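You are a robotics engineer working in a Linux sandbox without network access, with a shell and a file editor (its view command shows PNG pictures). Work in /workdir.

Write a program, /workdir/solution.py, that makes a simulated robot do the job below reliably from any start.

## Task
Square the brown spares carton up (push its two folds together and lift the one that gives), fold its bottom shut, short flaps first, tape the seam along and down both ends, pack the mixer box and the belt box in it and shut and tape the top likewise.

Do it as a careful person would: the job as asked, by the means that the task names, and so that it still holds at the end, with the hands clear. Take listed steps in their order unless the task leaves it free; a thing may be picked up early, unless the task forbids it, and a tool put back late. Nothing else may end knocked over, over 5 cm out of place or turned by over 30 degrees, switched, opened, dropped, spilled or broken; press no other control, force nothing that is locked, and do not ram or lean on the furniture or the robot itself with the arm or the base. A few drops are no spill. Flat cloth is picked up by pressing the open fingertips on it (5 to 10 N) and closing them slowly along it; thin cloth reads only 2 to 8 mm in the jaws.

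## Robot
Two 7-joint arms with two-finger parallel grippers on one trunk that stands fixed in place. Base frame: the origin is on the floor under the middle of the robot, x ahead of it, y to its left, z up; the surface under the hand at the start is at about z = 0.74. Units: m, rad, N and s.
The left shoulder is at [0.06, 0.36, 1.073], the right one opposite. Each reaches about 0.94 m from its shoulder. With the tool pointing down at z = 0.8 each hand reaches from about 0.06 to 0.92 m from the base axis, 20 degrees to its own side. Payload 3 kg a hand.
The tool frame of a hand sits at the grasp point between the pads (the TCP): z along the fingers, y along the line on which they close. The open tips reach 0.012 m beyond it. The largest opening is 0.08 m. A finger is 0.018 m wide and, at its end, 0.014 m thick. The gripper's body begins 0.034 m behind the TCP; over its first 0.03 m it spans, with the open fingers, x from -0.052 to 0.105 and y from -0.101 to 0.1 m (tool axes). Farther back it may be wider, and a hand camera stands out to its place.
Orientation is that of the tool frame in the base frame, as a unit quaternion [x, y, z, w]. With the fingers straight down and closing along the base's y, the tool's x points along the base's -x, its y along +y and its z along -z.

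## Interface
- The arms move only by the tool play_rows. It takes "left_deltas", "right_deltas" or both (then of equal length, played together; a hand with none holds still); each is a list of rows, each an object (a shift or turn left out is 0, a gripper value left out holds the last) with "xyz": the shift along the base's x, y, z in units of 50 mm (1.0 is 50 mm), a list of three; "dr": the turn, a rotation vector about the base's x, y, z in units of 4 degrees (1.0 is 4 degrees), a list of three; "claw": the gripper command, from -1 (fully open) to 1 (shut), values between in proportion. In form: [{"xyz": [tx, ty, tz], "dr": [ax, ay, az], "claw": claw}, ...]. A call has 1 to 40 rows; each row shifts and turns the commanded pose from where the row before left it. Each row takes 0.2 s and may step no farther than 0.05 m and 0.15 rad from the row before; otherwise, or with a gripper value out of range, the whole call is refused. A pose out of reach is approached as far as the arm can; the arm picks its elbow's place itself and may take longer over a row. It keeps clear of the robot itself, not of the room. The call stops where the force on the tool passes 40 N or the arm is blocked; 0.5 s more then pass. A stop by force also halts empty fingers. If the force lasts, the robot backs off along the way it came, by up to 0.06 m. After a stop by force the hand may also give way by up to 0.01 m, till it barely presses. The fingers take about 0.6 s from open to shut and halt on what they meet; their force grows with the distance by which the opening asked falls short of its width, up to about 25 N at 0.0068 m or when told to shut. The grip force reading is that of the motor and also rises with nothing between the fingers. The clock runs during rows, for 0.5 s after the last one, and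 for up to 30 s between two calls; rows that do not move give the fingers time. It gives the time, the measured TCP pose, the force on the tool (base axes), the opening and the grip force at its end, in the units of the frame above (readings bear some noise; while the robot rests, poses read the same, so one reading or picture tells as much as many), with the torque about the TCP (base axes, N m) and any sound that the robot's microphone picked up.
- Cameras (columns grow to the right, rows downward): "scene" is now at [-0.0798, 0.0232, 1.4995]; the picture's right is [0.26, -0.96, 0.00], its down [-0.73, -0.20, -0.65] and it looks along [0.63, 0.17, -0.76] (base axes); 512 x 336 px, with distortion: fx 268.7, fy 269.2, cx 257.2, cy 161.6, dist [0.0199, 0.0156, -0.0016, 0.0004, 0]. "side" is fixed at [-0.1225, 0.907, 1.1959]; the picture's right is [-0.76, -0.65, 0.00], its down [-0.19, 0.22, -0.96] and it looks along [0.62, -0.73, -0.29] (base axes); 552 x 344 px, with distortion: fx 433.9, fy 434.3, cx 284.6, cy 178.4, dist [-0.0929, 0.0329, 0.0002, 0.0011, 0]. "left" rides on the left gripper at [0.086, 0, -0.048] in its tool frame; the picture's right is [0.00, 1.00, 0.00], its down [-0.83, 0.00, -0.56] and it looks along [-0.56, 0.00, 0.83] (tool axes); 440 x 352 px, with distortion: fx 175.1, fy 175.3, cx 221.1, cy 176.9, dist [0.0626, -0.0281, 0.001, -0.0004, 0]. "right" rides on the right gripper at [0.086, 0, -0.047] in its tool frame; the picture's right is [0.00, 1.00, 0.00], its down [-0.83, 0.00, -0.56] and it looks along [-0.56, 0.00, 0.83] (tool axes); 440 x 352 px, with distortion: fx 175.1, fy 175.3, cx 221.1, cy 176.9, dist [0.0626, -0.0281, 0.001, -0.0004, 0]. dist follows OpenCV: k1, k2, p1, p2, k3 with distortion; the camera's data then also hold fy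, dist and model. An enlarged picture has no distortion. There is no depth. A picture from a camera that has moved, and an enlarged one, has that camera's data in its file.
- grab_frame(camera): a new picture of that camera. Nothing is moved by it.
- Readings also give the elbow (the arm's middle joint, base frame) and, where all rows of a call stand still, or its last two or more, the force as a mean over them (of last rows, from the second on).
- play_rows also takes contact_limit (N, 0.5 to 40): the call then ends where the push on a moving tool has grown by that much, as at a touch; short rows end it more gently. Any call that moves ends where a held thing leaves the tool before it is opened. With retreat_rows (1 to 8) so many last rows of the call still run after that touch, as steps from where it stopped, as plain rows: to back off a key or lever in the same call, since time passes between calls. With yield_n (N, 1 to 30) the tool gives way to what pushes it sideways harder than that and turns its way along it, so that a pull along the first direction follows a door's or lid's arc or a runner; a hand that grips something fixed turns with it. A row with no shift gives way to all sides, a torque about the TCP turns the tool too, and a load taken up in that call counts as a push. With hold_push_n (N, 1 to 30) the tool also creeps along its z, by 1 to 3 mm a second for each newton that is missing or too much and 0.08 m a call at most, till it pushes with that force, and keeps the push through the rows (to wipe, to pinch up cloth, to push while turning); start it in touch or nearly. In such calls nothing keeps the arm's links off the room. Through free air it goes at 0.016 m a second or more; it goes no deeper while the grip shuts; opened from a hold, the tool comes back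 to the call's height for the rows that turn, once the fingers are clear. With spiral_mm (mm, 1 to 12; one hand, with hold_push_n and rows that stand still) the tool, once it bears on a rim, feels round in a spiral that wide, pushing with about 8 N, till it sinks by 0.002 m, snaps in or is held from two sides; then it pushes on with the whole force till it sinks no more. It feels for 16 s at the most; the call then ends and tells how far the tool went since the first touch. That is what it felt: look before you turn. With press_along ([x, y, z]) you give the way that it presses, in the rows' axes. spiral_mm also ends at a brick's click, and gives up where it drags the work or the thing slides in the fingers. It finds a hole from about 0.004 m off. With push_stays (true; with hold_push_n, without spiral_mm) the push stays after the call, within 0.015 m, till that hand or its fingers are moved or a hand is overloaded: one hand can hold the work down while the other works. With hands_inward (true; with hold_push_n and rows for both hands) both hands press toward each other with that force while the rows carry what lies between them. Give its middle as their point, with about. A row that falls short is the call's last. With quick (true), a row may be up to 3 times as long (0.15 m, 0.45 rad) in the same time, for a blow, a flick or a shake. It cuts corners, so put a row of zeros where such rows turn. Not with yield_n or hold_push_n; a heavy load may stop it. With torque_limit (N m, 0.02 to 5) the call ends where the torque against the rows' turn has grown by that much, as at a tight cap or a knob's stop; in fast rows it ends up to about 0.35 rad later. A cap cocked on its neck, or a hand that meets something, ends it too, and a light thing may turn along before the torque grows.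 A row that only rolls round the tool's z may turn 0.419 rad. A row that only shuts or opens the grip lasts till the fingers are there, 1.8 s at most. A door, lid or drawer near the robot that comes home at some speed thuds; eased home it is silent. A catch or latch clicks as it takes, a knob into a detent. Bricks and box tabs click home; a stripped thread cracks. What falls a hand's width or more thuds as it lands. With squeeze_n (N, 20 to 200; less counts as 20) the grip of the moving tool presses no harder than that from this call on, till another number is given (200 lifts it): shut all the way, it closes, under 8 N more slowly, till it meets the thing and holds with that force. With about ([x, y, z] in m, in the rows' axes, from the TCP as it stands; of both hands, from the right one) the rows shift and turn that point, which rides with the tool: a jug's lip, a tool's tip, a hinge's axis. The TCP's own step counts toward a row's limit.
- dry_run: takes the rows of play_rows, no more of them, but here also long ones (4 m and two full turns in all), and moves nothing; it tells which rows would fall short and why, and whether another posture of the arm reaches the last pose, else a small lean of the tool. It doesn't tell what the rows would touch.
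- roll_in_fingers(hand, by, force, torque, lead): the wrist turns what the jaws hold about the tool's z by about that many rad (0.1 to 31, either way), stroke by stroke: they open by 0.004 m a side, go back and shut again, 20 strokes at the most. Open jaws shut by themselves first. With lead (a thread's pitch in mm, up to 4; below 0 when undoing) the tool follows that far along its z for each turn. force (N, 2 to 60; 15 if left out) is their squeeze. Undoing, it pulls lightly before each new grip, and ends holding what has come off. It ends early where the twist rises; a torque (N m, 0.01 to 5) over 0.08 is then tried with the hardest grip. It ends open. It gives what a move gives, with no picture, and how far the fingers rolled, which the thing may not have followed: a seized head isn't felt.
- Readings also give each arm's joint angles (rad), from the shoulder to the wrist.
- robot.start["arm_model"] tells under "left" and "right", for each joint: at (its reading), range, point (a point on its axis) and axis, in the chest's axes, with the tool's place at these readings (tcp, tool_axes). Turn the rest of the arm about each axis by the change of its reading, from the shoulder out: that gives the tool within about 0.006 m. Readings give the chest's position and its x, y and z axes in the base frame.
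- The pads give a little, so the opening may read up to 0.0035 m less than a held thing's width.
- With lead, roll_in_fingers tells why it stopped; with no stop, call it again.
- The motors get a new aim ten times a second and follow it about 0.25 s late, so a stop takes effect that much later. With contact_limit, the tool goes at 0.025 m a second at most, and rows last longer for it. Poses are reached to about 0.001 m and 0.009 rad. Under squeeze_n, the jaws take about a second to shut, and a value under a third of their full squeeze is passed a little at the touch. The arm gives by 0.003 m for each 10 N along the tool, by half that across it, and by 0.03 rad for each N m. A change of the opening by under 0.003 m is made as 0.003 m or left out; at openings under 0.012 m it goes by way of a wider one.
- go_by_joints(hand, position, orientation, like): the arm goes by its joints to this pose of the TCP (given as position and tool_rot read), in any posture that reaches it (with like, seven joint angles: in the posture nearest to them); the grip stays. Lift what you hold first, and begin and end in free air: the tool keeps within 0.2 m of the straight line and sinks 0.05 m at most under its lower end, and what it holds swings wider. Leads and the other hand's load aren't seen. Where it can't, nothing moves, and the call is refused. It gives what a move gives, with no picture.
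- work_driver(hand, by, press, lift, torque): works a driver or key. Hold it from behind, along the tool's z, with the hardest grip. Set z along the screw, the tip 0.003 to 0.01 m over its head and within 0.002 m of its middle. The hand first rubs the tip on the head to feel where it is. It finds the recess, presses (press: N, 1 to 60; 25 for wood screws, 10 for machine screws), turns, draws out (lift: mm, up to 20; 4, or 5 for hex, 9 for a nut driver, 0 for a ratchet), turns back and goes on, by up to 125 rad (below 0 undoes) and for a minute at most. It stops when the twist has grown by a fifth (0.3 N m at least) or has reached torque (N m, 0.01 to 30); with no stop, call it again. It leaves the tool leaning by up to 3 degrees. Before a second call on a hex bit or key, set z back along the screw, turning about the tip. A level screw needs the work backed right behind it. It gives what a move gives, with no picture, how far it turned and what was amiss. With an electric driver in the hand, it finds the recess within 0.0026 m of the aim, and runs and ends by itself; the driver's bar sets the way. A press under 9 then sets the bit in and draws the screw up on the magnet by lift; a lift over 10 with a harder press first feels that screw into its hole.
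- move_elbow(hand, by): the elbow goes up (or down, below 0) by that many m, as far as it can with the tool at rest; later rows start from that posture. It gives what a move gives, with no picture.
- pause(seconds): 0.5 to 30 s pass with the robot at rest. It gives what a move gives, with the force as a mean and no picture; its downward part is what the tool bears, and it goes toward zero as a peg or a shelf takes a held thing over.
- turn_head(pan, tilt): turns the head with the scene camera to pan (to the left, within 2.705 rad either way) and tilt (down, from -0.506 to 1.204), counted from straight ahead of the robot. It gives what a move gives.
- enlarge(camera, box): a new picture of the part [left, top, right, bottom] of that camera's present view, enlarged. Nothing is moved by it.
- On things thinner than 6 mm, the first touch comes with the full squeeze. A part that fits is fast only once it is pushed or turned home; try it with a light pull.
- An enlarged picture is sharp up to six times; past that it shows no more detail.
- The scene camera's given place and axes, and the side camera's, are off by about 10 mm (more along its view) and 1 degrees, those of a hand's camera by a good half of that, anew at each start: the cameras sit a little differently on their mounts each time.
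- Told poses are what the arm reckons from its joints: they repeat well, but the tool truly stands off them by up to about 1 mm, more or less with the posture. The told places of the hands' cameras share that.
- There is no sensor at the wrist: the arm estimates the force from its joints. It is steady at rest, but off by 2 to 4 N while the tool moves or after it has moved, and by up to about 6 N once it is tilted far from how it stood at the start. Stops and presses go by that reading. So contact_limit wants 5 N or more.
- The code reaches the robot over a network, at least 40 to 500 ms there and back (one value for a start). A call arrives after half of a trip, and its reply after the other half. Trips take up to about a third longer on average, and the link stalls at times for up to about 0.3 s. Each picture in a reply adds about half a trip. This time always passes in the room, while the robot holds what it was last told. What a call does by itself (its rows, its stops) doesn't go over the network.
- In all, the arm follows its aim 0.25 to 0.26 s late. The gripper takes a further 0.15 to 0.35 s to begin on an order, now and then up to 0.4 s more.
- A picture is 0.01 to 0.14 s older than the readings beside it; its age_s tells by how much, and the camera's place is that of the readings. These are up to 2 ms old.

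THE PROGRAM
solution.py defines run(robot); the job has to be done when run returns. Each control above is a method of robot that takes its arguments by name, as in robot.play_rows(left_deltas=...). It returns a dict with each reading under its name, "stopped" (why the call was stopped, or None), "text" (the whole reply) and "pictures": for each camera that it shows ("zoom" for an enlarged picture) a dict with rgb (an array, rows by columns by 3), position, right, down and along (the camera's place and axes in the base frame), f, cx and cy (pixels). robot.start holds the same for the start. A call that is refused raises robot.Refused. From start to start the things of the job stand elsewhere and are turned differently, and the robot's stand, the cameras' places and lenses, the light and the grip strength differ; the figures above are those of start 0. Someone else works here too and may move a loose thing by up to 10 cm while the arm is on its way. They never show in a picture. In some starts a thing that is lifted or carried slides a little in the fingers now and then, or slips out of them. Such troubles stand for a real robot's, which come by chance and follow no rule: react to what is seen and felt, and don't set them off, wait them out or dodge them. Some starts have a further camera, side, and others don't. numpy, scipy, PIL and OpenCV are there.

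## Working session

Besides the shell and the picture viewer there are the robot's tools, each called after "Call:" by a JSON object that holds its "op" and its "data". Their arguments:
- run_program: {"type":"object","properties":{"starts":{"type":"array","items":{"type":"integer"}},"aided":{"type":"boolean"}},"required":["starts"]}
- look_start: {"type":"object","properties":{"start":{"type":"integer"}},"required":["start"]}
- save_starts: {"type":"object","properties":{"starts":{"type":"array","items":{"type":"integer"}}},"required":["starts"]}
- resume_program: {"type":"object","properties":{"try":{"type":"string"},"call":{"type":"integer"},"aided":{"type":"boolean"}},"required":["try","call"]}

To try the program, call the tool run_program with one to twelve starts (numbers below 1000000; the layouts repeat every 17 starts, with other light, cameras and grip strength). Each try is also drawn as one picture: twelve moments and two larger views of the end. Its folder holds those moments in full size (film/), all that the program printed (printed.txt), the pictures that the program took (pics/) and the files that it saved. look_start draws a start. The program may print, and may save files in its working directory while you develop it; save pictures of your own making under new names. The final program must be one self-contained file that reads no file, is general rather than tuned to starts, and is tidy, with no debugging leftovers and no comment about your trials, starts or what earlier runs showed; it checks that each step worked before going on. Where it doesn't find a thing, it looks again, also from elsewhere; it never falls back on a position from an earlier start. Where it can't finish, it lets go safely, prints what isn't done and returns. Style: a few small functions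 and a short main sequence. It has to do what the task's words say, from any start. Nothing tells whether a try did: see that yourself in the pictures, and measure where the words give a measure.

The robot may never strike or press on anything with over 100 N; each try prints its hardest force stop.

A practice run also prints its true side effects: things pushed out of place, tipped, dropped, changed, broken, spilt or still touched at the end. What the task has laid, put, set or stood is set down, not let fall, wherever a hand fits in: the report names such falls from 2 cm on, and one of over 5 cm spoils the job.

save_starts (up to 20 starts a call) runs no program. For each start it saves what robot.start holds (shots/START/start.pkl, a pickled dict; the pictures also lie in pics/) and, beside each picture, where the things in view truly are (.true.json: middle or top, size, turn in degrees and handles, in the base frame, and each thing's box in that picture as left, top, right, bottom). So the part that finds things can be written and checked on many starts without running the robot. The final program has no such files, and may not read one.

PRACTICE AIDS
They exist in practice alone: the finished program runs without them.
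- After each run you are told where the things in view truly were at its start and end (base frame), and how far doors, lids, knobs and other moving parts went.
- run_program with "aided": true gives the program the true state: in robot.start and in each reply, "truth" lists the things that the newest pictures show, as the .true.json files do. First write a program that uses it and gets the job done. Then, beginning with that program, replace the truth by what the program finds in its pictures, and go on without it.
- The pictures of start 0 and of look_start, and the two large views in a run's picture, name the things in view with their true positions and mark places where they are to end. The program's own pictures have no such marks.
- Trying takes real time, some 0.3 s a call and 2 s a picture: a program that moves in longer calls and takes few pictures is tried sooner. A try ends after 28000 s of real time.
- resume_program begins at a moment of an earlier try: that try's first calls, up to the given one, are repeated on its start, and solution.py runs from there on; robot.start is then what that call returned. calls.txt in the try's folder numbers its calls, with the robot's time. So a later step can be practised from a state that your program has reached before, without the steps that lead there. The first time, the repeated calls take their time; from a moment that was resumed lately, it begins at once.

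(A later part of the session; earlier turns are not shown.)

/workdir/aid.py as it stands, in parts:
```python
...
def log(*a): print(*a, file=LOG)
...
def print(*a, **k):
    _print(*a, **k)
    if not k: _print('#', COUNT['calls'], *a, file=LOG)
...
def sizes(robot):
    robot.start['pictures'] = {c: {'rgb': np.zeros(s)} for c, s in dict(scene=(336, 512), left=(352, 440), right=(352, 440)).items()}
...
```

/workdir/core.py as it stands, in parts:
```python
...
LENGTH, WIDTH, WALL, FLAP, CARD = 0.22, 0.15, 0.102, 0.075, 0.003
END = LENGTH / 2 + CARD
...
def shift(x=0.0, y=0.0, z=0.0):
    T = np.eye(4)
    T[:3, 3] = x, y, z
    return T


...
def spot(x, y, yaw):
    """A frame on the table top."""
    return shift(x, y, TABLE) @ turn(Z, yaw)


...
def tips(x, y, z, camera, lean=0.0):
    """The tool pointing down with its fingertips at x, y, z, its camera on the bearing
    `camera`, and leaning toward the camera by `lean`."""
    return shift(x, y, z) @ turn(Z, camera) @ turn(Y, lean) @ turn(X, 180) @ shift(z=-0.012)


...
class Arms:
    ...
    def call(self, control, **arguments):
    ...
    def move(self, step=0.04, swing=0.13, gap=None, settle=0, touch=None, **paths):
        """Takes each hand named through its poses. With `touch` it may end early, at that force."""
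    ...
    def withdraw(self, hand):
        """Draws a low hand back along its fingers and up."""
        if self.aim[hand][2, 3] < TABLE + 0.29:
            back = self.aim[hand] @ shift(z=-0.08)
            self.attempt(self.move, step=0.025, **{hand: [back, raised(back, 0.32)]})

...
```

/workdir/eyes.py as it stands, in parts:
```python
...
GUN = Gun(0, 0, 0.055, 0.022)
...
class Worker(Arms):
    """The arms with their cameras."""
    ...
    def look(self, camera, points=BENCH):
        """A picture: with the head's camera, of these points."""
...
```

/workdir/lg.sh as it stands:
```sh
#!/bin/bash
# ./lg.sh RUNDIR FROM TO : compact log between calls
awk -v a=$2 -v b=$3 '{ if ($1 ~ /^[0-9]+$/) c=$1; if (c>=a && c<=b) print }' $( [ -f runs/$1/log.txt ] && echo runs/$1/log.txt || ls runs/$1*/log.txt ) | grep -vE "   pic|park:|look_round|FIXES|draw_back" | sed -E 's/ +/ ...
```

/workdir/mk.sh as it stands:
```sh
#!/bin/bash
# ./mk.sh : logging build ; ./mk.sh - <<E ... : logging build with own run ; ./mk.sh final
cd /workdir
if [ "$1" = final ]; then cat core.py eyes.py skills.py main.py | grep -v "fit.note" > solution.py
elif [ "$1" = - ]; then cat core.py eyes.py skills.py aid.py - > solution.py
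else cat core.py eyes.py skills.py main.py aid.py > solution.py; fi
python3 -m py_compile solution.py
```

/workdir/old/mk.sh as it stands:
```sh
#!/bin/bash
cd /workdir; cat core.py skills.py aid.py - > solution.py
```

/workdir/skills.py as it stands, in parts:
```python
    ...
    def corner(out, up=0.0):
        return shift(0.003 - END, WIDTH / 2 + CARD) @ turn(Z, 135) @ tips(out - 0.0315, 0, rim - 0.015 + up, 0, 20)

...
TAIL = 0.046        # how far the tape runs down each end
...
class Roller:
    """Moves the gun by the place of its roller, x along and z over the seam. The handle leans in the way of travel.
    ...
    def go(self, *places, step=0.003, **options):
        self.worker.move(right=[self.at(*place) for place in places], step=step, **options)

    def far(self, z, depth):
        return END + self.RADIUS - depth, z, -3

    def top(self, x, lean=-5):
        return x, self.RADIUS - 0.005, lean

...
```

```bash
cd /workdir; for s in 101 96; do grep -E "handle slope|^# " runs/086_start$s/log.txt | sed -E 's/ +handle slope/ /; s/Trouble: the tape//' | tr '\n' ';'; echo; done; n=$(grep -m1 "===== tape" runs/086_start101/log.txt | awk '{print $7}'); ./lg.sh 086_start101 $((n+18)) $((n+62)) 190
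```

```text
  -0.2 depth -12.6 grip 21;  -0.6 depth -12.7 grip 20;# 167  has parted;  -0.2 depth -12.3 grip 21;  -0.8 depth -12.2 grip 20;# 209  has parted;  -0.2 depth -12.5 grip 22;  -0.8 depth -12.4 grip 21;# 245  has parted;  -0.3 depth -12.3 grip 21;  -1.0 depth -11.5 grip 21;# 286  does not stick;  -0.2 depth -12.5 grip 22;  -0.7 depth -12.5 grip 21;# 325  has parted;  -0.1 depth -13.1 grip 21;  -0.5 depth -12.9 grip 21;# 379  has parted;  -0.2 depth -12.2 grip 21;  -1.0 depth -11.8 grip 21;# 418  has parted;  -0.1 depth -12.3 grip 21;  -0.8 depth -12.4 grip 21;# 460  has parted;  -0.3 depth -12.1 grip 21;  -1.0 depth -12.0 grip 21;# 501  does not stick;  -0.4 depth -11.6 grip 21;  -1.0 depth -11.6 grip 21;# 543  has parted;# 562 Not done (it keeps failing): tape the bottom; lay it on its end; stand it upright; spread the long flaps; pack the mixer box; pack the belt box; fold the top's short flaps; fold the top's long flaps; tape the top.;
  -0.1 depth -12.1 grip 21;  -0.3 depth -12.4 grip 21;# 158  has parted;  0.0 depth -13.7 grip 21;  -0.7 depth -13.8 grip 21;# 193  has parted;  -0.5 depth -13.1 grip 21;  -1.0 depth -12.6 grip 21;# 228  has parted;  -0.4 depth -11.9 grip 21;  -1.0 depth -12.4 grip 21;# 268  does not stick;  -0.2 depth -12.9 grip 21;  -0.9 depth -13.0 grip 20;# 308  does not stick;  0.3 depth -10.4 grip 21;  -0.6 depth -11.1 grip 20;# 363  does not stick;  -0.4 depth -12.9 grip 21;  -1.3 depth -12.9 grip 21;# 403  does not stick;  -0.1 depth -12.1 grip 21;  -0.6 depth -12.4 grip 21;# 443  does not stick;  -0.1 depth -12.5 grip 21;  -0.9 depth -13.1 grip 21;# 484  does not stick;  -0.3 depth -12.7 grip 21;  -0.6 depth -12.7 grip 21;# 540  has parted;# 557 Not done (it keeps failing): tape the bottom; lay it on its end; stand it upright; spread the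 long flaps; pack the mixer box; pack the belt box; fold the top's short flaps; fold the top's long flaps; tape the top.;
 fit tape gun0 sr OK [.325 -.554] 21.4 [] (270, .97, .0, 8780, .33) err(-1.4 2.2 -.6)
 fit tape gun-180 sr NO [.332 -.561] 48.8 [] (112, .45, .029, 6093, .14) err(2.8 -7.5 26.8)
 fit tape gun-90 sr OK [.322 -.551] 41.7 [] (194, .83, .054, 5976, .23) err(-2.6 5.8 19.7)
 fit tape gun90 sr NO [.331 -.56 ] 31.6 [] (168, .76, .116, 955, .21) err(1.7 -5.6 9.6)
147 pick:569 t328 R[.376 -.534 .84 ] F[-2 0 0] g80.0 | Bb=53 fbf=53 lbf=90 lw=87 [.58, -.183, .866] y22 t90 
 fit tape gun0 r OK [.329 -.554] 22.3 [] (237, .96, .001, 10851, .6) err(1.6 -.1 .3)
149 pick:571 t332 R[.379 -.533 .767] F[-1 1 1] g80.0 | Bb=53 fbf=53 lbf=90 lw=87 [.58, -.183, .866] y22 t90 
150 grip:156 t334 R[.379 -.533 .767] F[0 1 1] g22.0 | GUN h[56 0 -2] sag-.0 tw-.2 Bb=53 fbf=53 lbf=90 lw=87 [.58, -.183, .866] y22 t90 
 handle slope -.2 depth -12.6 grip 21
152 tape_seam:977 t342 R[.536 -.374 1.157] F[0 1 -5] g22.0 | GUN h[56 0 -1] sag-.4 tw-.4 Bb=53 fbf=53 lbf=90 lw=87 [.58, -.183, .866] y22 t90 
153 tape_seam:978 t347 R[.633 -.078 1.198] F[-1 2 -7] g22.0 | GUN h[56 0 -2] sag-.1 tw.2 Bb=53 fbf=53 lbf=90 lw=87 [.58, -.183, .866] y22 t90 
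 handle slope -.6 depth -12.7 grip 20
 fit carton s OK [.555 -.11 ] 21.2 [2 88 88 65 62] (221, .99, .0, 37609, .42) err(1.2 -.5 -.8)
156 run_tape:908 t349 R[.716 -.046 1.119] F[0 0 -6] g22.0 | GUN h[56 0 -2] sag.0 tw-.5 Bb=53 fbf=53 lbf=90 lw=87 rbf=90 [.58, -.183, .866] y22 t90 
157 run_tape:909 t352 L[.496 -.133 .988] F[0 0 0] g65.0 | GUN h[56 -1 -2] sag-.2 tw.2 Bb=53 fbf=53 lbf=90 lw=87 rbf=90 [.58, -.183, .866] y22 t90 
158 run_tape:910 t355 L[.497 -.134 .933] F[2 2 15] g63.5 | GUN h[56 0 -2] sag-.2 tw.1 Bb=90 fbf=89 lbf=90 lw=87 rbf=90 [.58, -.183, .866] y22 t90 
159 roll:860 t357 R[.716 -.046 1.05 ] F[-1 1 -6] g22.0 | GUN h[56 0 -2] sag-.0 tw-.1 Bb=90 fbf=90 lbf=90 lw=87 rbf=90 [.58, -.183, .866] y22 t90 
160 roll:862 t359 R[.702 -.052 1.061] F[3 1 -7] g22.4 | GUN h[55 -2 -1] sag-.5 tw1.9 Bb=90 fbf=90 lbf=90 lw=87 rbf=90 [.579, -.183, .867] y22 t90 
161 roll:866 t360 R[.716 -.045 1.06 ] F[-2 0 -6] g22.0 | GUN h[55 0 -2] sag-.6 tw-.3 Bb=90 fbf=90 lbf=90 lw=87 rbf=90 [.58, -.183, .866] y22 t90 
162 roll:860 t361 R[.717 -.045 1.05 ] F[0 0 -6] g22.0 | GUN h[55 0 -1] sag-.8 tw.2 Bb=90 fbf=90 lbf=90 lw=87 rbf=90 [.58, -.183, .866] y22 t90 
163 roll:862 t364 R[.699 -.053 1.061] F[3 1 -6] g22.6 rip | GUN h[54 -2 -2] sag-.1 tw2.5 Bb=90 fbf=90 lbf=90 lw=87 rbf=90 [.579, -.183, .867] y22 t90 
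164 run_tape:912 t366 R[.696 -.054 1.095] F[3 2 -6] g23.0 | GUN h[55 -4 -2] sag-.5 tw3.5 Bb=90 fbf=90 lbf=90 lw=87 rbf=90 [.579, -.183, .867] y22 t90 
165 run_tape:913 t370 R[.689 -.056 1.108] F[0 0 2] g22.0 snap, rip | GUN h[54 0 -2] sag-.4 tw-.1 Bb=90 fbf=90 lbf=90 lw=87 rbf=90 [.58, -.183, .866] y22 t90 
166 leave:901 t371 R[.689 -.056 1.107] F[-1 0 -1] g22.0 | GUN h[54 0 -2] sag-.8 tw-.5 Bb=90 fbf=90 lbf=90 lw=87 rbf=90 [.58, -.183, .866] y22 t90 
167 leave:902 t372 R[.674 -.062 1.208] F[-1 0 -7] g22.0 snap | GUN h[54 0 -2] sag-.5 tw-.0 Bb=90 fbf=90 lbf=90 lw=87 rbf=90 [.579, -.183, .866] y22 t90 
# 167 Trouble: the tape has parted
168 release:162 t374 L[.497 -.136 .938] F[1 0 4] g74.7 | GUN h[53 0 -1] sag-.5 tw.1 Bb=83 fbf=82 lbf=90 lw=87 rbf=90 [.579, -.183, .866] y22 t90 
169 withdraw:188 t376 L[.481 -.139 1.053] F[1 -1 0] g75.0 rip | GUN h[54 0 -1] sag-.5 tw.1 Bb=53 fbf=53 lbf=90 lw=87 rbf=90 [.577, -.183, .866] y22 t90 
170 put_back:174 t384 R[.379 -.533 .807] F[-2 1 -3] g22.0 | GUN h[52 0 -13] sag12.4 tw.3 Bb=53 fbf=53 lbf=90 lw=87 rbf=90 [.577, -.183, .866] y22 t90 
171 set_down:167 t386 R[.38 -.533 .767] F[-1 -2 -2] g22.0 | GUN h[54 0 -2] sag-.2 tw-.3 Bb=53 fbf=53 lbf=90 lw=87 rbf=90 [.577, -.183, .866] y22 t90 STOP in row 2 (right hand): the force on 
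172 release:162 t388 R[.379 -.533 .767] F[-1 -1 -1] g74.7 | Bb=53 fbf=53 lbf=90 lw=87 rbf=90 [.577, -.183, .866] y22 t90 
173 release:162 t389 R[.379 -.533 .767] F[-1 -1 -1] g74.7 | Bb=53 fbf=53 lbf=90 lw=87 rbf=90 [.577, -.183, .866] y22 t90 
174 withdraw:188 t392 R[.379 -.533 1.06 ] F[-2 1 0] g74.7 | Bb=53 fbf=53 lbf=90 lw=87 rbf=90 [.577, -.183, .866] y22 t90 
 fit carton slr OK [.553 -.11 ] 21.7 [3 90 90 89 90] (397, .81, .0, 51697, .41) err(1.5 -.3 -.3)
 fit carton slr OK [.553 -.11 ] 21.7 [3 88 88 55 49] (429, .86, .0, 52956, .39) err(1.5 -.1 -.3)
 fit tape gun0 sr OK [.327 -.552] 22.4 [] (282, .98, .0, 9233, .35) err(-1.5 2.9 -.6)
 fit tape gun-180 sr NO [.336 -.556] 48.3 [] (127, .5, .024, 6428, .16) err(4.6 -4.0 25.3)
 fit tape gun-90 sr NO [.333 -.551] 29.3 [] (112, .47, .097, 221, .14) err(3.7 1.9 6.3)
 fit tape gun90 sr NO [.333 -.559] 28.5 [] (183, .8, .166, 550, .22) err(.8 -5.7 5.5)
186 pick:569 t411 R[.378 -.531 .84 ] F[-2 1 -1] g79.6 | Bb=53 fbf=53 lbf=90 lw=87 [.577, -.183, .866] y22 t90 
 fit tape gun0 r OK [.331 -.553] 23.2 [] (216, .9, .0, 10527, .55) err(.9 .7 .2)
188 pick:571 t415 R[.381 -.531 .767] F[-2 0 -1] g79.6 | Bb=53 fbf=53 lbf=90 lw=87 [.577, -.183, .866] y22 t90 
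189 grip:156 t417 R[.381 -.532 .767] F[-2 0 -1] g22.0 | GUN h[56 1 -2] sag.1 tw-.8 Bb=53 fbf=53 lbf=90 lw=87 [.577, -.183, .866] y22 t90 
```

```bash
cd /workdir
f(){ ./lg.sh $1 $2 $3 300 | grep -E "^[0-9]+ (roll|run_tape|feel_top|cut|leave)|^#" | sed -E 's/ Bb=.*//; s/GUN h\[[^]]*\] //' ; }; f 086_start101 345 379; echo; f 086_start96 515 540
```

```text
368 run_tape:908 t794 R[.719 -.044 1.118] F[-1 -1 -6] g22.0 | sag-.3 tw-.1
369 run_tape:909 t797 L[.499 -.134 .988] F[1 0 2] g65.0 | sag-.1 tw-.1
370 run_tape:910 t800 L[.5 -.134 .933] F[1 1 14] g63.6 | sag-.0 tw-.1
371 roll:860 t801 R[.719 -.044 1.05 ] F[-1 0 -4] g22.0 | sag-.2 tw.2
372 roll:862 t804 R[.704 -.051 1.06 ] F[3 2 -7] g22.4 | sag-.5 tw1.6
373 roll:866 t805 R[.719 -.044 1.059] F[1 -1 -6] g22.0 | sag.0 tw-.2
374 roll:860 t806 R[.719 -.044 1.05 ] F[-1 0 -5] g22.0 | sag-.0 tw-.2
375 roll:862 t809 R[.702 -.051 1.06 ] F[2 2 -8] g22.6 rip | sag-.1 tw2.5
376 run_tape:912 t811 R[.698 -.052 1.095] F[2 0 -6] g23.0 | sag-.3 tw3.1
377 run_tape:913 t815 R[.692 -.055 1.108] F[0 0 1] g22.0 snap, rip | sag-.0 tw-.0
378 leave:901 t816 R[.693 -.055 1.108] F[-1 0 -2] g22.0 | sag.3 tw-.3
379 leave:902 t817 R[.678 -.062 1.208] F[-2 0 -5] g22.0 snap | sag-.2 tw.2
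# 379 Trouble: the tape has parted

526 run_tape:908 t1088 R[.7 -.04 1.118] F[-3 1 3] g22.1 | sag-.4 tw-.1
527 run_tape:909 t1091 L[.482 -.134 .988] F[0 -1 0] g64.6 | sag-.4 tw-.2
528 run_tape:910 t1094 L[.482 -.135 .932] F[0 0 14] g63.4 | sag-.4 tw-.2
529 roll:860 t1095 R[.699 -.04 1.05 ] F[-2 1 5] g22.1 | sag-.8 tw-.6
530 roll:862 t1098 R[.684 -.047 1.061] F[1 2 -1] g22.7 | sag-.6 tw2.2
531 roll:866 t1099 R[.7 -.039 1.06 ] F[-2 1 2] g22.1 | sag-.2 tw-.4
532 roll:860 t1100 R[.7 -.039 1.05 ] F[-3 1 2] g22.1 | sag-.6 tw.3
533 roll:862 t1102 R[.682 -.048 1.06 ] F[0 3 1] g22.7 | sag-1.3 tw2.6
534 roll:866 t1104 R[.7 -.04 1.06] F[-2 1 2] g22.1 | sag-.5 tw.2
535 roll:860 t1104 R[.7 -.04 1.051] F[-2 0 4] g22.1 | sag-.3 tw-.4
536 roll:862 t1107 R[.68 -.05 1.06] F[2 3 0] g23.0 rip | sag-.9 tw3.3
537 run_tape:912 t1110 R[.676 -.051 1.094] F[2 2 1] g23.4 | sag-1.8 tw5.1
538 run_tape:913 t1114 R[.673 -.051 1.111] F[-1 1 16] g22.1 snap, rip | sag-.7 tw-.5
539 leave:901 t1114 R[.675 -.051 1.111] F[-4 0 6] g22.1 | sag-1.2 tw-.4
540 leave:902 t1116 R[.659 -.058 1.208] F[-1 1 0] g22.1 snap | sag-1.0 tw-.2
# 540 Trouble: the tape has parted
```

```bash
cd /workdir && sed -n 157,161p runs/086_start101/calls.txt; grep FIXES runs/086_start101/log.txt | tail -1 | sed 's/.*FIXES //' > fix101.txt; cat > walltest.txt <<'E'
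def run(robot):
    sizes(robot); w = Worker(robot)
    w.fixes.update({c: np.array(v) for c, v in FIX.items()})
    if not 0.019 < w.now['right_finger_gap'] < 0.025: print('NO GUN'); return
    lid = spot(*LID) @ shift(z=RIM + CARD)
    for lane, (d0, d1, step) in TRIALS:
        r = Roller(w, lid @ shift(0, lane)); log('---', lane, d0, d1, step)
        try:
            r.go((END + 0.027, 0.02, 0), r.far(-TAIL, -0.007), step=0.02)
            r.go(r.far(-TAIL, d0), r.far(-0.002, d1), step=step)
            r.go((END - 0.003, 0.007, -4), (END - 0.001, 0.016, -5), (END - 0.012, 0.016, -5), (END - 0.018, 0.011, -5))
            r.go(r.top(END - 0.022), r.top(END - 0.035))
            r.go((END - 0.035, 0.12, 0), (END + 0.027, 0.1, 0), step=0.03)
        except Trouble as t: print(t); break
    r.go((END - 0.05, 0.12, 0), step=0.03); w.move(right=[shift(0, -0.25) @ w.aim['right']])
    w.withdraw('left'); w.move(left=[lid @ tips(0.17, 0.12, 0.06, 40, -5)], settle=1); w.look('left')
E
(echo "FIX=$(cat fix101.txt)"; echo "LID=(.555,-.11,21.2); RIM=.176; TRIALS=[(-.05,(.008,.016,.008)),(0,(.008,.020,.008)),(.05,(.008,.020,.004))]"; cat walltest.txt) | ./mk.sh -
```

```text
157 352.4 s play_rows
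158 355.0 s play_rows
159 356.6 s play_rows
160 359.2 s play_rows
161 360.4 s play_rows
```

Call:
{"op": "resume_program", "data": {"try": "086_start101", "call": 159, "aided": true}}

```text
start 101: the program ran to its end; ended at 407 s after 20 calls; force stops 0; side effects: sc gun is still touched; picture: runs/087_start101/film.png
truly, at the start (base frame, m): brown spares carton middle [0.428, -0.118, 0.742], turned -111.0 degrees; mixer box middle [0.328, 0.16, 0.759], turned -162.0 degrees; brown spares carton inside top [0.387, -0.102, 0.818], turned -111.0 degrees; belt box middle [0.546, 0.086, 0.757], turned -157.0 degrees; brown spares carton back top flap middle [0.458, -0.29, 0.751], turned to 0.0 degrees (shut 90.0, open 0.0); invoice binder middle [0.84, 0.33, 0.865], turned -90.0 degrees; brown spares carton back wall middle [0.375, -0.258, 0.751], turned to 178.0 degrees (shut 90.0, open 0.0); brown spares carton front top flap middle [0.511, -0.149, 0.742], turned to 0.0 degrees (shut 90.0, open 0.0); brown spares carton left top flap middle [0.52, -0.115, 0.748], turned to 0.0 degrees (shut 90.0, open 0.0); red tape gun middle [0.408, -0.504, 0.769], turned 22.0 degrees; brown spares carton left wall middle [0.441, -0.085, 0.748], turned to 2.0 degrees (shut 90.0, open 0.0); leaflet middle [0.844, -0.114, 0.873], turned -89.0 degrees; brown spares carton left bottom flap middle [0.361, -0.055, 0.748], turned to 0.0 degrees (shut 90.0, open 0.0); brown spares carton back bottom flap middle [0.292, -0.227, 0.751], turned to 0.0 degrees (shut 90.0, open 0.0); brown spares carton front bottom flap middle [0.345, -0.086, 0.742], turned to 0.0 degrees (shut 90.0, open 0.0)
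truly, at the end (base frame, m): brown spares carton middle [0.577, -0.183, 0.866], turned 22.0 degrees; mixer box middle [0.399, 0.241, 0.759], turned 90.0 degrees; brown spares carton inside top [0.549, -0.111, 0.911], turned 22.0 degrees; belt box middle [0.539, 0.241, 0.757], turned -90.0 degrees; red tape gun middle [0.648, -0.271, 1.176], turned 127.0 degrees; brown spares carton right bottom flap middle [0.62, -0.081, 0.913], turned to 90.2 degrees (shut 90.0, open 0.0); brown spares carton right wall middle [0.656, -0.069, 0.866], turned to 87.4 degrees (shut 90.0, open 0.0); brown spares carton back bottom flap middle [0.54, -0.072, 0.925], turned to 78.8 degrees (shut 90.0, open 0.0); brown spares carton back wall middle [0.527, -0.038, 0.866], turned to 92.6 degrees (shut 90.0, open 0.0); brown spares carton right top flap middle [0.656, -0.069, 0.782], turned to -0.0 degrees (shut 90.0, open 0.0); brown spares carton front bottom flap middle [0.563, -0.148, 0.925], turned to 78.7 degrees (shut 90.0, open 0.0); brown spares carton back top flap middle [0.527, -0.038, 0.778], turned to 0.8 degrees (shut 90.0, open 0.0); brown spares carton left bottom flap middle [0.484, -0.139, 0.913], turned to 90.3 degrees (shut 90.0, open 0.0); leaflet middle [0.844, -0.114, 0.873], turned -89.0 degrees; brown spares carton left wall middle [0.448, -0.151, 0.866], turned to 87.4 degrees (shut 90.0, open 0.0); brown spares carton front top flap middle [0.577, -0.182, 0.778], turned to 0.5 degrees (shut 90.0, open 0.0)
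truly, parts that move: brown spares carton back top flap turns from 90 (shut) to 0 (open) degrees: 0 at the start, 0 to 0.8 on the way, 0.8 at the end; brown spares carton back wall turns from 90 (shut) to 0 (open) degrees: 178 at the start, 45 to 178 on the way, 92.6 at the end; brown spares carton front top flap turns from 90 (shut) to 0 (open) degrees: 0 at the start, 0 to 1.1 on the way, 0.5 at the end; brown spares carton left top flap turns from 90 (shut) to 0 (open) degrees: 0 at the start, 0 to 0.3 on the way, 0.2 at the end; brown spares carton left wall turns from 90 (shut) to 0 (open) degrees: 2 at the start, 2 to 135 on the way, 87.4 at the end; brown spares carton left bottom flap turns from 90 (shut) to 0 (open) degrees: 0 at the start, 0 to 152.3 on the way, 90.3 at the end; brown spares carton back bottom flap turns from 90 (shut) to 0 (open) degrees: 0 at the start, -2.3 to 90.3 on the way, 78.8 at the end; brown spares carton front bottom flap turns from 90 (shut) to 0 (open) degrees: 0 at the start, 0 to 90.3 on the way, 78.7 at the end
```

```bash
cd /workdir && cat > tl.sh <<'E'
#!/bin/bash
sed -E 's/ +/ /g; s/\[ /[/g; s/([^0-9])0\.([0-9])/\1.\2/g; s/ (Bb|Bt|fbf|ftf|lbf|ltf|lw)=.*(STOP|$)/ \2/; s/GUN h\[[^]]*\] //' runs/$1*/log.txt | grep -v "pic\|fit" | cut -c1-${2:-130}
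E
chmod +x tl.sh; ./tl.sh 087; ls runs/087_start101/pics | tail -3
```

```text
--- -.05 .008 .016 .008
1 run:1136 t359 R[.736 -.093 1.052] F[0 0 -4] g22.0 | sag-.1 tw-.1 
2 run:1137 t361 R[.715 -.1 1.096] F[4 1 -7] g22.6 | sag-.2 tw2.6 
3 run:1138 t365 R[.709 -.103 1.107] F[0 0 -3] g22.0 | sag-.1 tw.0 
4 run:1139 t367 R[.693 -.109 1.107] F[2 2 8] g22.0 | sag-.2 tw.4 
5 run:1140 t369 R[.737 -.092 1.199] F[-1 -1 -7] g22.0 | sag-.1 tw-.1 
--- 0 .008 .02 .008
6 run:1136 t372 R[.719 -.045 1.051] F[0 -1 -4] g22.0 | sag-.8 tw-.1 
7 run:1137 t374 R[.694 -.055 1.095] F[3 2 -8] g23.4 rip | sag-.7 tw3.8 
8 run:1138 t378 R[.691 -.056 1.109] F[1 0 2] g22.0 snap, rip | sag.0 tw-.1 
9 run:1139 t380 R[.675 -.062 1.106] F[3 2 8] g22.4 rip | sag.1 tw-1.9 
10 run:1140 t382 R[.719 -.046 1.198] F[-2 0 -5] g22.0 snap | sag-.4 tw.0 
--- .05 .008 .02 .004
11 run:1136 t384 R[.701 .001 1.05 ] F[0 1 -5] g22.0 | sag-.2 tw-.2 
12 run:1137 t388 R[.677 -.009 1.095] F[4 1 -7] g23.2 | sag-.4 tw4.2 
13 run:1138 t392 R[.673 -.009 1.11 ] F[2 1 7] g22.0 | sag-.1 tw-.1 
14 run:1139 t394 R[.657 -.015 1.105] F[2 2 5] g23.0 | sag.1 tw-3.7 
15 run:1140 t396 R[.701 .001 1.198] F[-1 1 -4] g22.0 | sag.5 tw-.0 
16 run:1142 t398 R[.63 -.026 1.218] F[0 -1 -5] g22.0 | sag.5 tw.0 
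17 run:1142 t400 R[.63 -.276 1.218] F[-1 1 -6] g22.0 | sag.5 tw-.1 
18 withdraw:188 t402 L[.481 -.138 1.053] F[1 -1 1] g65.0 | sag.5 tw-.1 
19 run:1143 t407 L[.67 .063 .985] F[0 -1 0] g65.0 | sag.5 tw-.1 
216_zoom.json
216_zoom.png
```

View /workdir/runs/087_start101/pics/216_zoom.png

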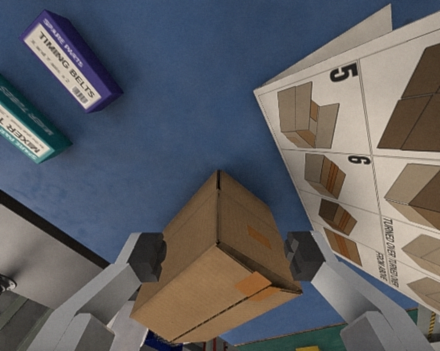

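```bash
cd /workdir && for d in runs/0{71,73,84}_*; do g=$(grep -m1 'handle slope' $d/log.txt | sed 's/.*grip //'); [ -n "$g" ] && [ $g -le 26 ] && { echo "$d g$g"; grep -E "^[0-9]+ (roll|run_tape)" $d/log.txt | grep -B1 -A2 -m1 " rip" | sed -E 's/ +/ /g; s/\[ /[/g; s/([^0-9])0\.([0-9])/\1.\2/g; s/ (Bb|Bt|fbf|ftf|lbf|ltf|lw)=.*//; s/GUN h\[[^]]*\] //'; }; done
```

```text
runs/071_start59 g26
144 roll:807 t305 R[.718 -.044 1.054] F[-1 4 -1] g22.0 | sag.3 tw-.2
145 roll:809 t308 R[.703 -.051 1.065] F[4 5 -2] g22.2 rip | sag.7 tw1.0
146 run_tape:859 t310 R[.699 -.053 1.099] F[3 6 -2] g22.5 rip | sag.5 tw1.3
147 run_tape:860 t314 R[.691 -.055 1.11 ] F[-1 3 -3] g22.0 rip | sag.3 tw-.1
runs/071_start60 g23
177 roll:807 t386 R[.704 -.038 1.053] F[-3 0 -1] g22.0 | sag.3 tw-.1
178 roll:809 t389 R[.689 -.045 1.063] F[1 2 -4] g22.5 rip | sag.3 tw1.8
179 run_tape:859 t391 R[.685 -.047 1.098] F[2 3 0] g22.7 rip | sag-.2 tw3.0
180 run_tape:860 t395 R[.677 -.05 1.108] F[-2 0 -3] g22.0 | sag.9 tw.2
runs/071_start61 g24
154 roll:807 t324 R[.717 -.043 1.052] F[0 -1 -3] g22.0 | sag1.3 tw-.0
155 roll:809 t327 R[.702 -.05 1.063] F[5 1 -3] g22.3 rip, rip | sag1.0 tw1.6
156 run_tape:859 t329 R[.698 -.051 1.097] F[5 2 -5] g22.9 rip | sag.9 tw3.0
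157 run_tape:860 t333 R[.691 -.054 1.108] F[0 1 -4] g22.0 rip | sag.3 tw-.3
runs/071_start64 g26
237 roll:807 t520 R[.723 -.051 1.052] F[0 -2 -5] g22.0 | sag.1 tw-.2
238 roll:809 t522 R[.708 -.057 1.061] F[4 0 -8] g22.0 rip | sag-.0 tw1.0
239 run_tape:859 t525 R[.704 -.059 1.096] F[5 -1 -7] g22.4 rip | sag.4 tw1.7
240 run_tape:860 t529 R[.696 -.061 1.107] F[1 -1 -6] g22.0 | sag.6 tw.1
runs/073_start71 g26
175 roll:814 t431 R[.717 -.043 1.05 ] F[2 -1 -4] g22.0 | sag.3 tw-.2
176 roll:816 t433 R[.702 -.05 1.061] F[8 0 -7] g22.4 rip, rip | sag.2 tw1.5
177 run_tape:866 t436 R[.698 -.051 1.095] F[8 0 -3] g22.8 rip | sag-.2 tw2.5
178 run_tape:867 t440 R[.69 -.054 1.108] F[4 -1 -2] g22.0 rip | sag.6 tw-.4
runs/073_start75 g21
154 roll:814 t379 R[.716 -.041 1.05 ] F[0 -4 -9] g22.0 | sag.6 tw.3
155 roll:816 t382 R[.701 -.047 1.06 ] F[4 -4 -9] g22.5 rip | sag.4 tw2.3
156 run_tape:866 t384 R[.697 -.049 1.094] F[4 -3 -9] g22.9 rip | sag-.0 tw3.5
157 run_tape:867 t388 R[.689 -.051 1.108] F[1 -4 -3] g22.0 rip | sag.6 tw-.1
runs/073_start77 g26
runs/084_start78 g24
150 roll:827 t325 R[.717 -.04 1.051] F[-4 1 -3] g21.9 | sag.6 tw-.4
151 roll:829 t328 R[.701 -.047 1.061] F[-1 3 -5] g22.4 rip | sag.4 tw2.1
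152 run_tape:879 t330 R[.698 -.048 1.095] F[0 4 -4] g22.7 rip | sag.1 tw2.5
153 run_tape:880 t334 R[.69 -.051 1.107] F[-3 1 -1] g21.9 | sag.7 tw-.0
runs/084_start84 g23
193 roll:827 t411 R[.717 -.043 1.051] F[1 -1 -4] g22.0 | sag.2 tw-.5
194 roll:829 t413 R[.702 -.05 1.061] F[4 -1 -5] g22.3 rip | sag.4 tw1.3
195 run_tape:879 t416 R[.698 -.052 1.095] F[4 1 -6] g22.7 rip, rip | sag-.1 tw2.5
196 run_tape:880 t420 R[.69 -.054 1.108] F[0 -1 0] g22.0 rip | sag.4 tw-.1
```

```bash
cd /workdir; cat > walltest.txt <<'E'
def run(robot):
    sizes(robot); w = Worker(robot)
    if not 0.019 < w.now['right_finger_gap'] < 0.025: print('NO GUN'); return
    lid = spot(*LID) @ shift(z=RIM + CARD)
    for lean, d0, d1, step in TRIALS:
        r = Roller(w, lid); log('---', lean, d0, d1, step)
        far = lambda z, d: (END + r.RADIUS - d, z, lean)
        try:
            r.go((END + 0.027, 0.02, lean), far(-TAIL, -0.007), step=0.02)
            r.go(far(-TAIL, d0), far(0.01 - TAIL, d0 + 0.001), step=step)
            r.go(far(-0.019, (d0 + d1) / 2), step=step)
            r.go(far(-0.002, d1), step=step)
            r.go(far(-0.002, -0.007), (END + 0.027, 0.12, 0), step=0.03)
        except Trouble as t: print(t); break
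E
(echo "LID=(.555,-.11,21.2); RIM=.176; TRIALS=[(-3,.012,.017,.004),(4,.012,.017,.004),(9,.012,.017,.004),(13,.012,.017,.004),(17,.012,.017,.004),(-12,.012,.017,.004),(-3,.025,.035,.005),(4,.025,.035,.005)]"; cat walltest.txt) | ./mk.sh -
```

```text
(no output)
```

Call:
{"op": "resume_program", "data": {"try": "086_start101", "call": 159, "aided": true}}

```text
start 101: the program ran to its end; ended at 435 s after 40 calls; force stops 0; side effects: sc carton back bottom is still touched; sc carton front bottom is still touched; sc gun is still touched; picture: runs/088_start101/film.png
truly, at the start (base frame, m): brown spares carton middle [0.428, -0.118, 0.742], turned -111.0 degrees; mixer box middle [0.328, 0.16, 0.759], turned -162.0 degrees; brown spares carton inside top [0.387, -0.102, 0.818], turned -111.0 degrees; belt box middle [0.546, 0.086, 0.757], turned -157.0 degrees; brown spares carton back top flap middle [0.458, -0.29, 0.751], turned to 0.0 degrees (shut 90.0, open 0.0); invoice binder middle [0.84, 0.33, 0.865], turned -90.0 degrees; brown spares carton back wall middle [0.375, -0.258, 0.751], turned to 178.0 degrees (shut 90.0, open 0.0); brown spares carton front top flap middle [0.511, -0.149, 0.742], turned to 0.0 degrees (shut 90.0, open 0.0); brown spares carton left top flap middle [0.52, -0.115, 0.748], turned to 0.0 degrees (shut 90.0, open 0.0); red tape gun middle [0.408, -0.504, 0.769], turned 22.0 degrees; brown spares carton left wall middle [0.441, -0.085, 0.748], turned to 2.0 degrees (shut 90.0, open 0.0); leaflet middle [0.844, -0.114, 0.873], turned -89.0 degrees; brown spares carton left bottom flap middle [0.361, -0.055, 0.748], turned to 0.0 degrees (shut 90.0, open 0.0); brown spares carton back bottom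 flap middle [0.292, -0.227, 0.751], turned to 0.0 degrees (shut 90.0, open 0.0); brown spares carton front bottom flap middle [0.345, -0.086, 0.742], turned to 0.0 degrees (shut 90.0, open 0.0)
truly, at the end (base frame, m): brown spares carton middle [0.579, -0.183, 0.866], turned 22.0 degrees; mixer box middle [0.399, 0.241, 0.759], turned 90.0 degrees; brown spares carton inside top [0.55, -0.112, 0.911], turned 22.0 degrees; belt box middle [0.539, 0.241, 0.757], turned -90.0 degrees; brown spares carton left bottom flap middle [0.486, -0.14, 0.913], turned to 90.2 degrees (shut 90.0, open 0.0); brown spares carton front bottom flap middle [0.565, -0.148, 0.917], turned to 90.0 degrees (shut 90.0, open 0.0); brown spares carton back bottom flap middle [0.542, -0.074, 0.917], turned to 90.3 degrees (shut 90.0, open 0.0); red tape gun middle [0.735, -0.045, 1.167], turned -70.0 degrees; brown spares carton left wall middle [0.45, -0.152, 0.866], turned to 87.4 degrees (shut 90.0, open 0.0); brown spares carton back wall middle [0.528, -0.038, 0.866], turned to 92.6 degrees (shut 90.0, open 0.0); brown spares carton right bottom flap middle [0.621, -0.082, 0.913], turned to 90.2 degrees (shut 90.0, open 0.0); brown spares carton left top flap middle [0.45, -0.152, 0.781], turned to 0.2 degrees (shut 90.0, open 0.0); brown spares carton back top flap middle [0.528, -0.038, 0.778], turned to 0.3 degrees (shut 90.0, open 0.0); brown spares carton right wall middle [0.657, -0.069, 0.866], turned to 87.4 degrees (shut 90.0, open 0.0); leaflet middle [0.844, -0.114, 0.873], turned -89.0 degrees
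truly, parts that move: brown spares carton back top flap turns from 90 (shut) to 0 (open) degrees: 0 at the start, -0.1 to 0.4 on the way, 0.3 at the end; brown spares carton back wall turns from 90 (shut) to 0 (open) degrees: 178 at the start, 92.6 to 178 on the way, 92.6 at the end; brown spares carton front top flap turns from 90 (shut) to 0 (open) degrees: 0 at the start, 0 to 0 on the way, 0 at the end; brown spares carton left top flap turns from 90 (shut) to 0 (open) degrees: 0 at the start, 0 to 0.3 on the way, 0.2 at the end; brown spares carton left wall turns from 90 (shut) to 0 (open) degrees: 2 at the start, 2 to 87.4 on the way, 87.4 at the end; brown spares carton left bottom flap turns from 90 (shut) to 0 (open) degrees: 0 at the start, 0 to 90.3 on the way, 90.2 at the end; brown spares carton back bottom flap turns from 90 (shut) to 0 (open) degrees: 0 at the start, 0 to 90.3 on the way, 90.3 at the end; brown spares carton front bottom flap turns from 90 (shut) to 0 (open) degrees: 0 at the start, 0 to 90.1 on the way, 90 at the end
```

```bash
cd /workdir && ./tl.sh 088 | sed -E 's/run:[0-9]+ t[0-9]+ //' | awk '/^---/{n=0;print;next}{n++; if(n>1)print}'
```

```text
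--- -3 .012 .017 .004
2 R[.701 -.053 1.061] F[4 1 -7] g22.4 | sag-.8 tw1.6 
3 R[.699 -.054 1.078] F[1 0 -6] g22.6 | sag-.4 tw2.6 
4 R[.697 -.055 1.096] F[3 1 -7] g23.0 rip | sag-.0 tw3.3 
5 R[.718 -.047 1.219] F[-1 1 -6] g22.0 snap | sag-.8 tw.2 
--- 4 .012 .017 .004
7 R[.679 -.062 1.065] F[2 2 -5] g22.4 rip | sag-.0 tw1.8 
8 R[.678 -.062 1.082] F[2 1 -6] g22.6 | sag-.3 tw2.2 
9 R[.676 -.063 1.099] F[3 1 -7] g23.0 | sag.2 tw3.0 
10 R[.718 -.047 1.219] F[0 1 -5] g22.0 snap | sag-1.0 tw.1 
--- 9 .012 .017 .004
12 R[.665 -.068 1.066] F[4 2 -8] g22.4 | sag-.7 tw1.6 
13 R[.664 -.068 1.083] F[3 2 -6] g22.6 | sag-.7 tw1.7 
14 R[.661 -.07 1.1 ] F[2 1 -6] g23.0 rip | sag-.6 tw3.2 
15 R[.718 -.047 1.219] F[-1 -1 -6] g22.0 snap | sag-.7 tw-.4 
--- 13 .012 .017 .004
17 R[.654 -.072 1.067] F[2 0 -6] g22.2 | sag-.7 tw1.5 
18 R[.652 -.073 1.084] F[3 2 -5] g22.4 rip | sag-.7 tw1.7 
19 R[.649 -.074 1.101] F[3 1 -8] g22.6 rip | sag-.4 tw2.3 
20 R[.718 -.047 1.22 ] F[-1 0 -5] g22.0 snap | sag.0 tw-.3 
--- 17 .012 .017 .004
22 R[.642 -.077 1.066] F[2 2 -7] g22.6 | sag-.7 tw2.1 
23 R[.64 -.079 1.083] F[2 2 -7] g22.6 | sag-.7 tw2.3 
24 R[.637 -.079 1.1 ] F[4 2 -6] g22.6 rip | sag-.3 tw2.7 
25 R[.719 -.048 1.219] F[-2 0 -6] g22.0 snap | sag-.9 tw.0 
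--- -12 .012 .017 .004
27 R[.726 -.045 1.052] F[2 0 -6] g22.6 | sag-.3 tw2.8 
28 R[.725 -.046 1.069] F[3 2 -7] g23.0 | sag-.5 tw3.4 
29 R[.722 -.047 1.087] F[4 3 -5] g23.2 | sag-.7 tw3.9 
30 R[.719 -.048 1.219] F[1 1 -5] g22.0 | sag-.7 tw-.4 
--- -3 .025 .035 .005
32 R[.689 -.06 1.062] F[2 -1 -6] g23.9 | sag-.2 tw6.1 
33 R[.684 -.062 1.079] F[2 2 -7] g24.3 rip | sag-.1 tw7.5 
34 R[.68 -.064 1.096] F[3 2 -7] g24.9 rip | sag-.6 tw8.5 
35 R[.718 -.048 1.22 ] F[0 1 -8] g22.0 snap | sag-.3 tw.1 
--- 4 .025 .035 .005
37 R[.668 -.068 1.066] F[2 2 -5] g23.6 | sag-.9 tw5.2 
38 R[.664 -.07 1.083] F[3 2 -6] g23.9 rip | sag-.8 tw6.8 
39 R[.659 -.073 1.1 ] F[5 1 -5] g24.5 rip | sag-.5 tw7.8 
40 R[.718 -.049 1.219] F[-2 1 -6] g22.0 snap | sag-.7 tw.1 
```

```bash
cd /workdir; sed -i 's/for lean, d0, d1, step in TRIALS/for yaw, lean, d0, d1, step in TRIALS/; s/r = Roller(w, lid); log(.---., lean/r = Roller(w, lid @ shift(END) @ turn(Z, yaw) @ shift(-END)); log("---", yaw, lean/' walltest.txt
(echo "LID=(.555,-.11,21.2); RIM=.176; TRIALS=[(y,-3,.011,.015,.004) for y in (-6,-4,-2.5,-1,1,2.5,4.5)]"; cat walltest.txt) | ./mk.sh -
```

```text
(no output)
```

Call:
{"op": "resume_program", "data": {"try": "086_start101", "call": 159, "aided": true}}

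```text
start 101: the program ran to its end; ended at 426 s after 35 calls; force stops 0; side effects: sc carton back bottom is still touched; sc carton front bottom is still touched; sc gun is still touched; picture: runs/089_start101/film.png
truly, at the start (base frame, m): brown spares carton middle [0.428, -0.118, 0.742], turned -111.0 degrees; mixer box middle [0.328, 0.16, 0.759], turned -162.0 degrees; brown spares carton inside top [0.387, -0.102, 0.818], turned -111.0 degrees; belt box middle [0.546, 0.086, 0.757], turned -157.0 degrees; brown spares carton back top flap middle [0.458, -0.29, 0.751], turned to 0.0 degrees (shut 90.0, open 0.0); invoice binder middle [0.84, 0.33, 0.865], turned -90.0 degrees; brown spares carton back wall middle [0.375, -0.258, 0.751], turned to 178.0 degrees (shut 90.0, open 0.0); brown spares carton front top flap middle [0.511, -0.149, 0.742], turned to 0.0 degrees (shut 90.0, open 0.0); brown spares carton left top flap middle [0.52, -0.115, 0.748], turned to 0.0 degrees (shut 90.0, open 0.0); red tape gun middle [0.408, -0.504, 0.769], turned 22.0 degrees; brown spares carton left wall middle [0.441, -0.085, 0.748], turned to 2.0 degrees (shut 90.0, open 0.0); leaflet middle [0.844, -0.114, 0.873], turned -89.0 degrees; brown spares carton left bottom flap middle [0.361, -0.055, 0.748], turned to 0.0 degrees (shut 90.0, open 0.0); brown spares carton back bottom flap middle [0.292, -0.227, 0.751], turned to 0.0 degrees (shut 90.0, open 0.0); brown spares carton front bottom flap middle [0.345, -0.086, 0.742], turned to 0.0 degrees (shut 90.0, open 0.0)
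truly, at the end (base frame, m): brown spares carton middle [0.579, -0.183, 0.866], turned 22.0 degrees; mixer box middle [0.399, 0.241, 0.759], turned 90.0 degrees; brown spares carton inside top [0.55, -0.112, 0.911], turned 22.0 degrees; belt box middle [0.539, 0.241, 0.757], turned -90.0 degrees; brown spares carton left bottom flap middle [0.486, -0.139, 0.913], turned to 90.2 degrees (shut 90.0, open 0.0); brown spares carton front bottom flap middle [0.565, -0.148, 0.917], turned to 90.0 degrees (shut 90.0, open 0.0); red tape gun middle [0.731, -0.038, 1.172], turned -135.0 degrees; brown spares carton back bottom flap middle [0.542, -0.074, 0.917], turned to 90.3 degrees (shut 90.0, open 0.0); brown spares carton left wall middle [0.45, -0.152, 0.866], turned to 87.4 degrees (shut 90.0, open 0.0); brown spares carton back wall middle [0.528, -0.038, 0.866], turned to 92.6 degrees (shut 90.0, open 0.0); brown spares carton right bottom flap middle [0.621, -0.082, 0.913], turned to 90.2 degrees (shut 90.0, open 0.0); brown spares carton left top flap middle [0.45, -0.152, 0.781], turned to 0.2 degrees (shut 90.0, open 0.0); brown spares carton back top flap middle [0.528, -0.038, 0.778], turned to 0.4 degrees (shut 90.0, open 0.0); brown spares carton right wall middle [0.657, -0.069, 0.866], turned to 87.4 degrees (shut 90.0, open 0.0); leaflet middle [0.844, -0.114, 0.873], turned -89.0 degrees
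truly, parts that move: brown spares carton back top flap turns from 90 (shut) to 0 (open) degrees: 0 at the start, 0 to 0.5 on the way, 0.4 at the end; brown spares carton back wall turns from 90 (shut) to 0 (open) degrees: 178 at the start, 92.6 to 178 on the way, 92.6 at the end; brown spares carton front top flap turns from 90 (shut) to 0 (open) degrees: 0 at the start, 0 to 0 on the way, 0 at the end; brown spares carton left top flap turns from 90 (shut) to 0 (open) degrees: 0 at the start, 0 to 0.3 on the way, 0.2 at the end; brown spares carton left wall turns from 90 (shut) to 0 (open) degrees: 2 at the start, 2 to 87.4 on the way, 87.4 at the end; brown spares carton left bottom flap turns from 90 (shut) to 0 (open) degrees: 0 at the start, 0 to 90.3 on the way, 90.2 at the end; brown spares carton back bottom flap turns from 90 (shut) to 0 (open) degrees: 0 at the start, 0 to 90.3 on the way, 90.3 at the end; brown spares carton front bottom flap turns from 90 (shut) to 0 (open) degrees: 0 at the start, 0 to 90 on the way, 90 at the end
```

```bash
cd /workdir && cat > tw.sh <<'E'
#!/bin/bash
./tl.sh $1 | sed -E 's/^[0-9]+ run:[0-9]+ t[0-9]+ R\[[^]]*\] //; s/ \| sag[^ ]*//' | awk '/^---/{n=0;printf "\n%s: ",$0;next}{n++; if(n>1)printf "%s; ",$0}'; echo
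E
chmod +x tw.sh; ./tw.sh 089
```

```text
--- -6 -3 .011 .015 .004: F[4 1 -7] g22.6 rip tw2.2 ; F[1 0 -6] g22.6 tw2.7 ; F[3 1 -7] g23.0 tw3.1 ; F[-1 1 -6] g22.0 snap tw.2 ; 
--- -4 -3 .011 .015 .004: F[2 1 -4] g22.4 tw1.8 ; F[0 1 -6] g22.6 tw2.7 ; F[2 3 -6] g22.8 tw3.2 ; F[0 1 -6] g22.0 tw-.5 ; 
--- -2.5 -3 .011 .015 .004: F[3 1 -6] g22.4 tw2.2 ; F[2 2 -5] g22.6 tw2.3 ; F[3 2 -6] g23.0 tw2.8 ; F[-3 0 -6] g22.0 tw.3 ; 
--- -1 -3 .011 .015 .004: F[3 0 -6] g22.4 tw1.5 ; F[2 1 -6] g22.6 tw2.2 ; F[3 2 -8] g23.0 tw3.1 ; F[0 1 -5] g22.0 tw-.1 ; 
--- 1 -3 .011 .015 .004: F[2 0 -6] g22.6 tw2.5 ; F[1 2 -7] g22.8 tw2.7 ; F[3 2 -7] g23.0 tw3.3 ; F[-1 1 -5] g22.0 tw-.0 ; 
--- 2.5 -3 .011 .015 .004: F[3 1 -5] g22.6 tw2.5 ; F[3 2 -4] g22.8 tw2.8 ; F[4 2 -5] g23.0 tw3.3 ; F[0 2 -6] g22.0 tw.2 ; 
--- 4.5 -3 .011 .015 .004: F[2 -1 -6] g22.6 tw2.4 ; F[2 2 -7] g22.8 tw3.1 ; F[3 2 -6] g23.0 tw3.2 ; F[0 0 -7] g22.0 tw-.6 ; 
```

```bash
cd /workdir; cat > walltest.txt <<'E'
def run(robot):
    sizes(robot); w = Worker(robot)
    if not 0.019 < w.now['right_finger_gap'] < 0.025: print('NO GUN'); return
    lid = spot(*LID) @ shift(z=RIM + CARD)
    for lean, d0, d1, step in TRIALS:
        r = Roller(w, lid); log('---', lean, d0, d1, step)
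        far = lambda z, d: (END + r.RADIUS - d, z, lean)
        try:
            r.go((END + 0.027, 0.02, lean), far(-TAIL, -0.007), step=0.02)
            r.go(far(-TAIL, d0), far(-0.006, d1), far(-0.004, 0.012), step=step)
            r.go((END - 0.003, 0.007, -4), (END - 0.001, 0.016, -5), (END - 0.012, 0.016, -5), (END - 0.018, 0.011, -5), r.top(END - 0.022), r.top(END - 0.03))
            r.go((END - 0.035, 0.12, 0), (END + 0.027, 0.1, 0), step=0.03)
        except Trouble as t: print(t); break
E
(echo "LID=(.555,-.11,21.2); RIM=.176; TRIALS=[(-3,.007,.03,.016),(-3,.007,.024,.016),(-3,.007,.02,.022),(8,.007,.03,.016),(8,.007,.024,.016),(8,.007,.02,.022),(8,.007,.03,.008),(-3,.007,.03,.008)]"; cat walltest.txt) | ./mk.sh -
```

```text
(no output)
```

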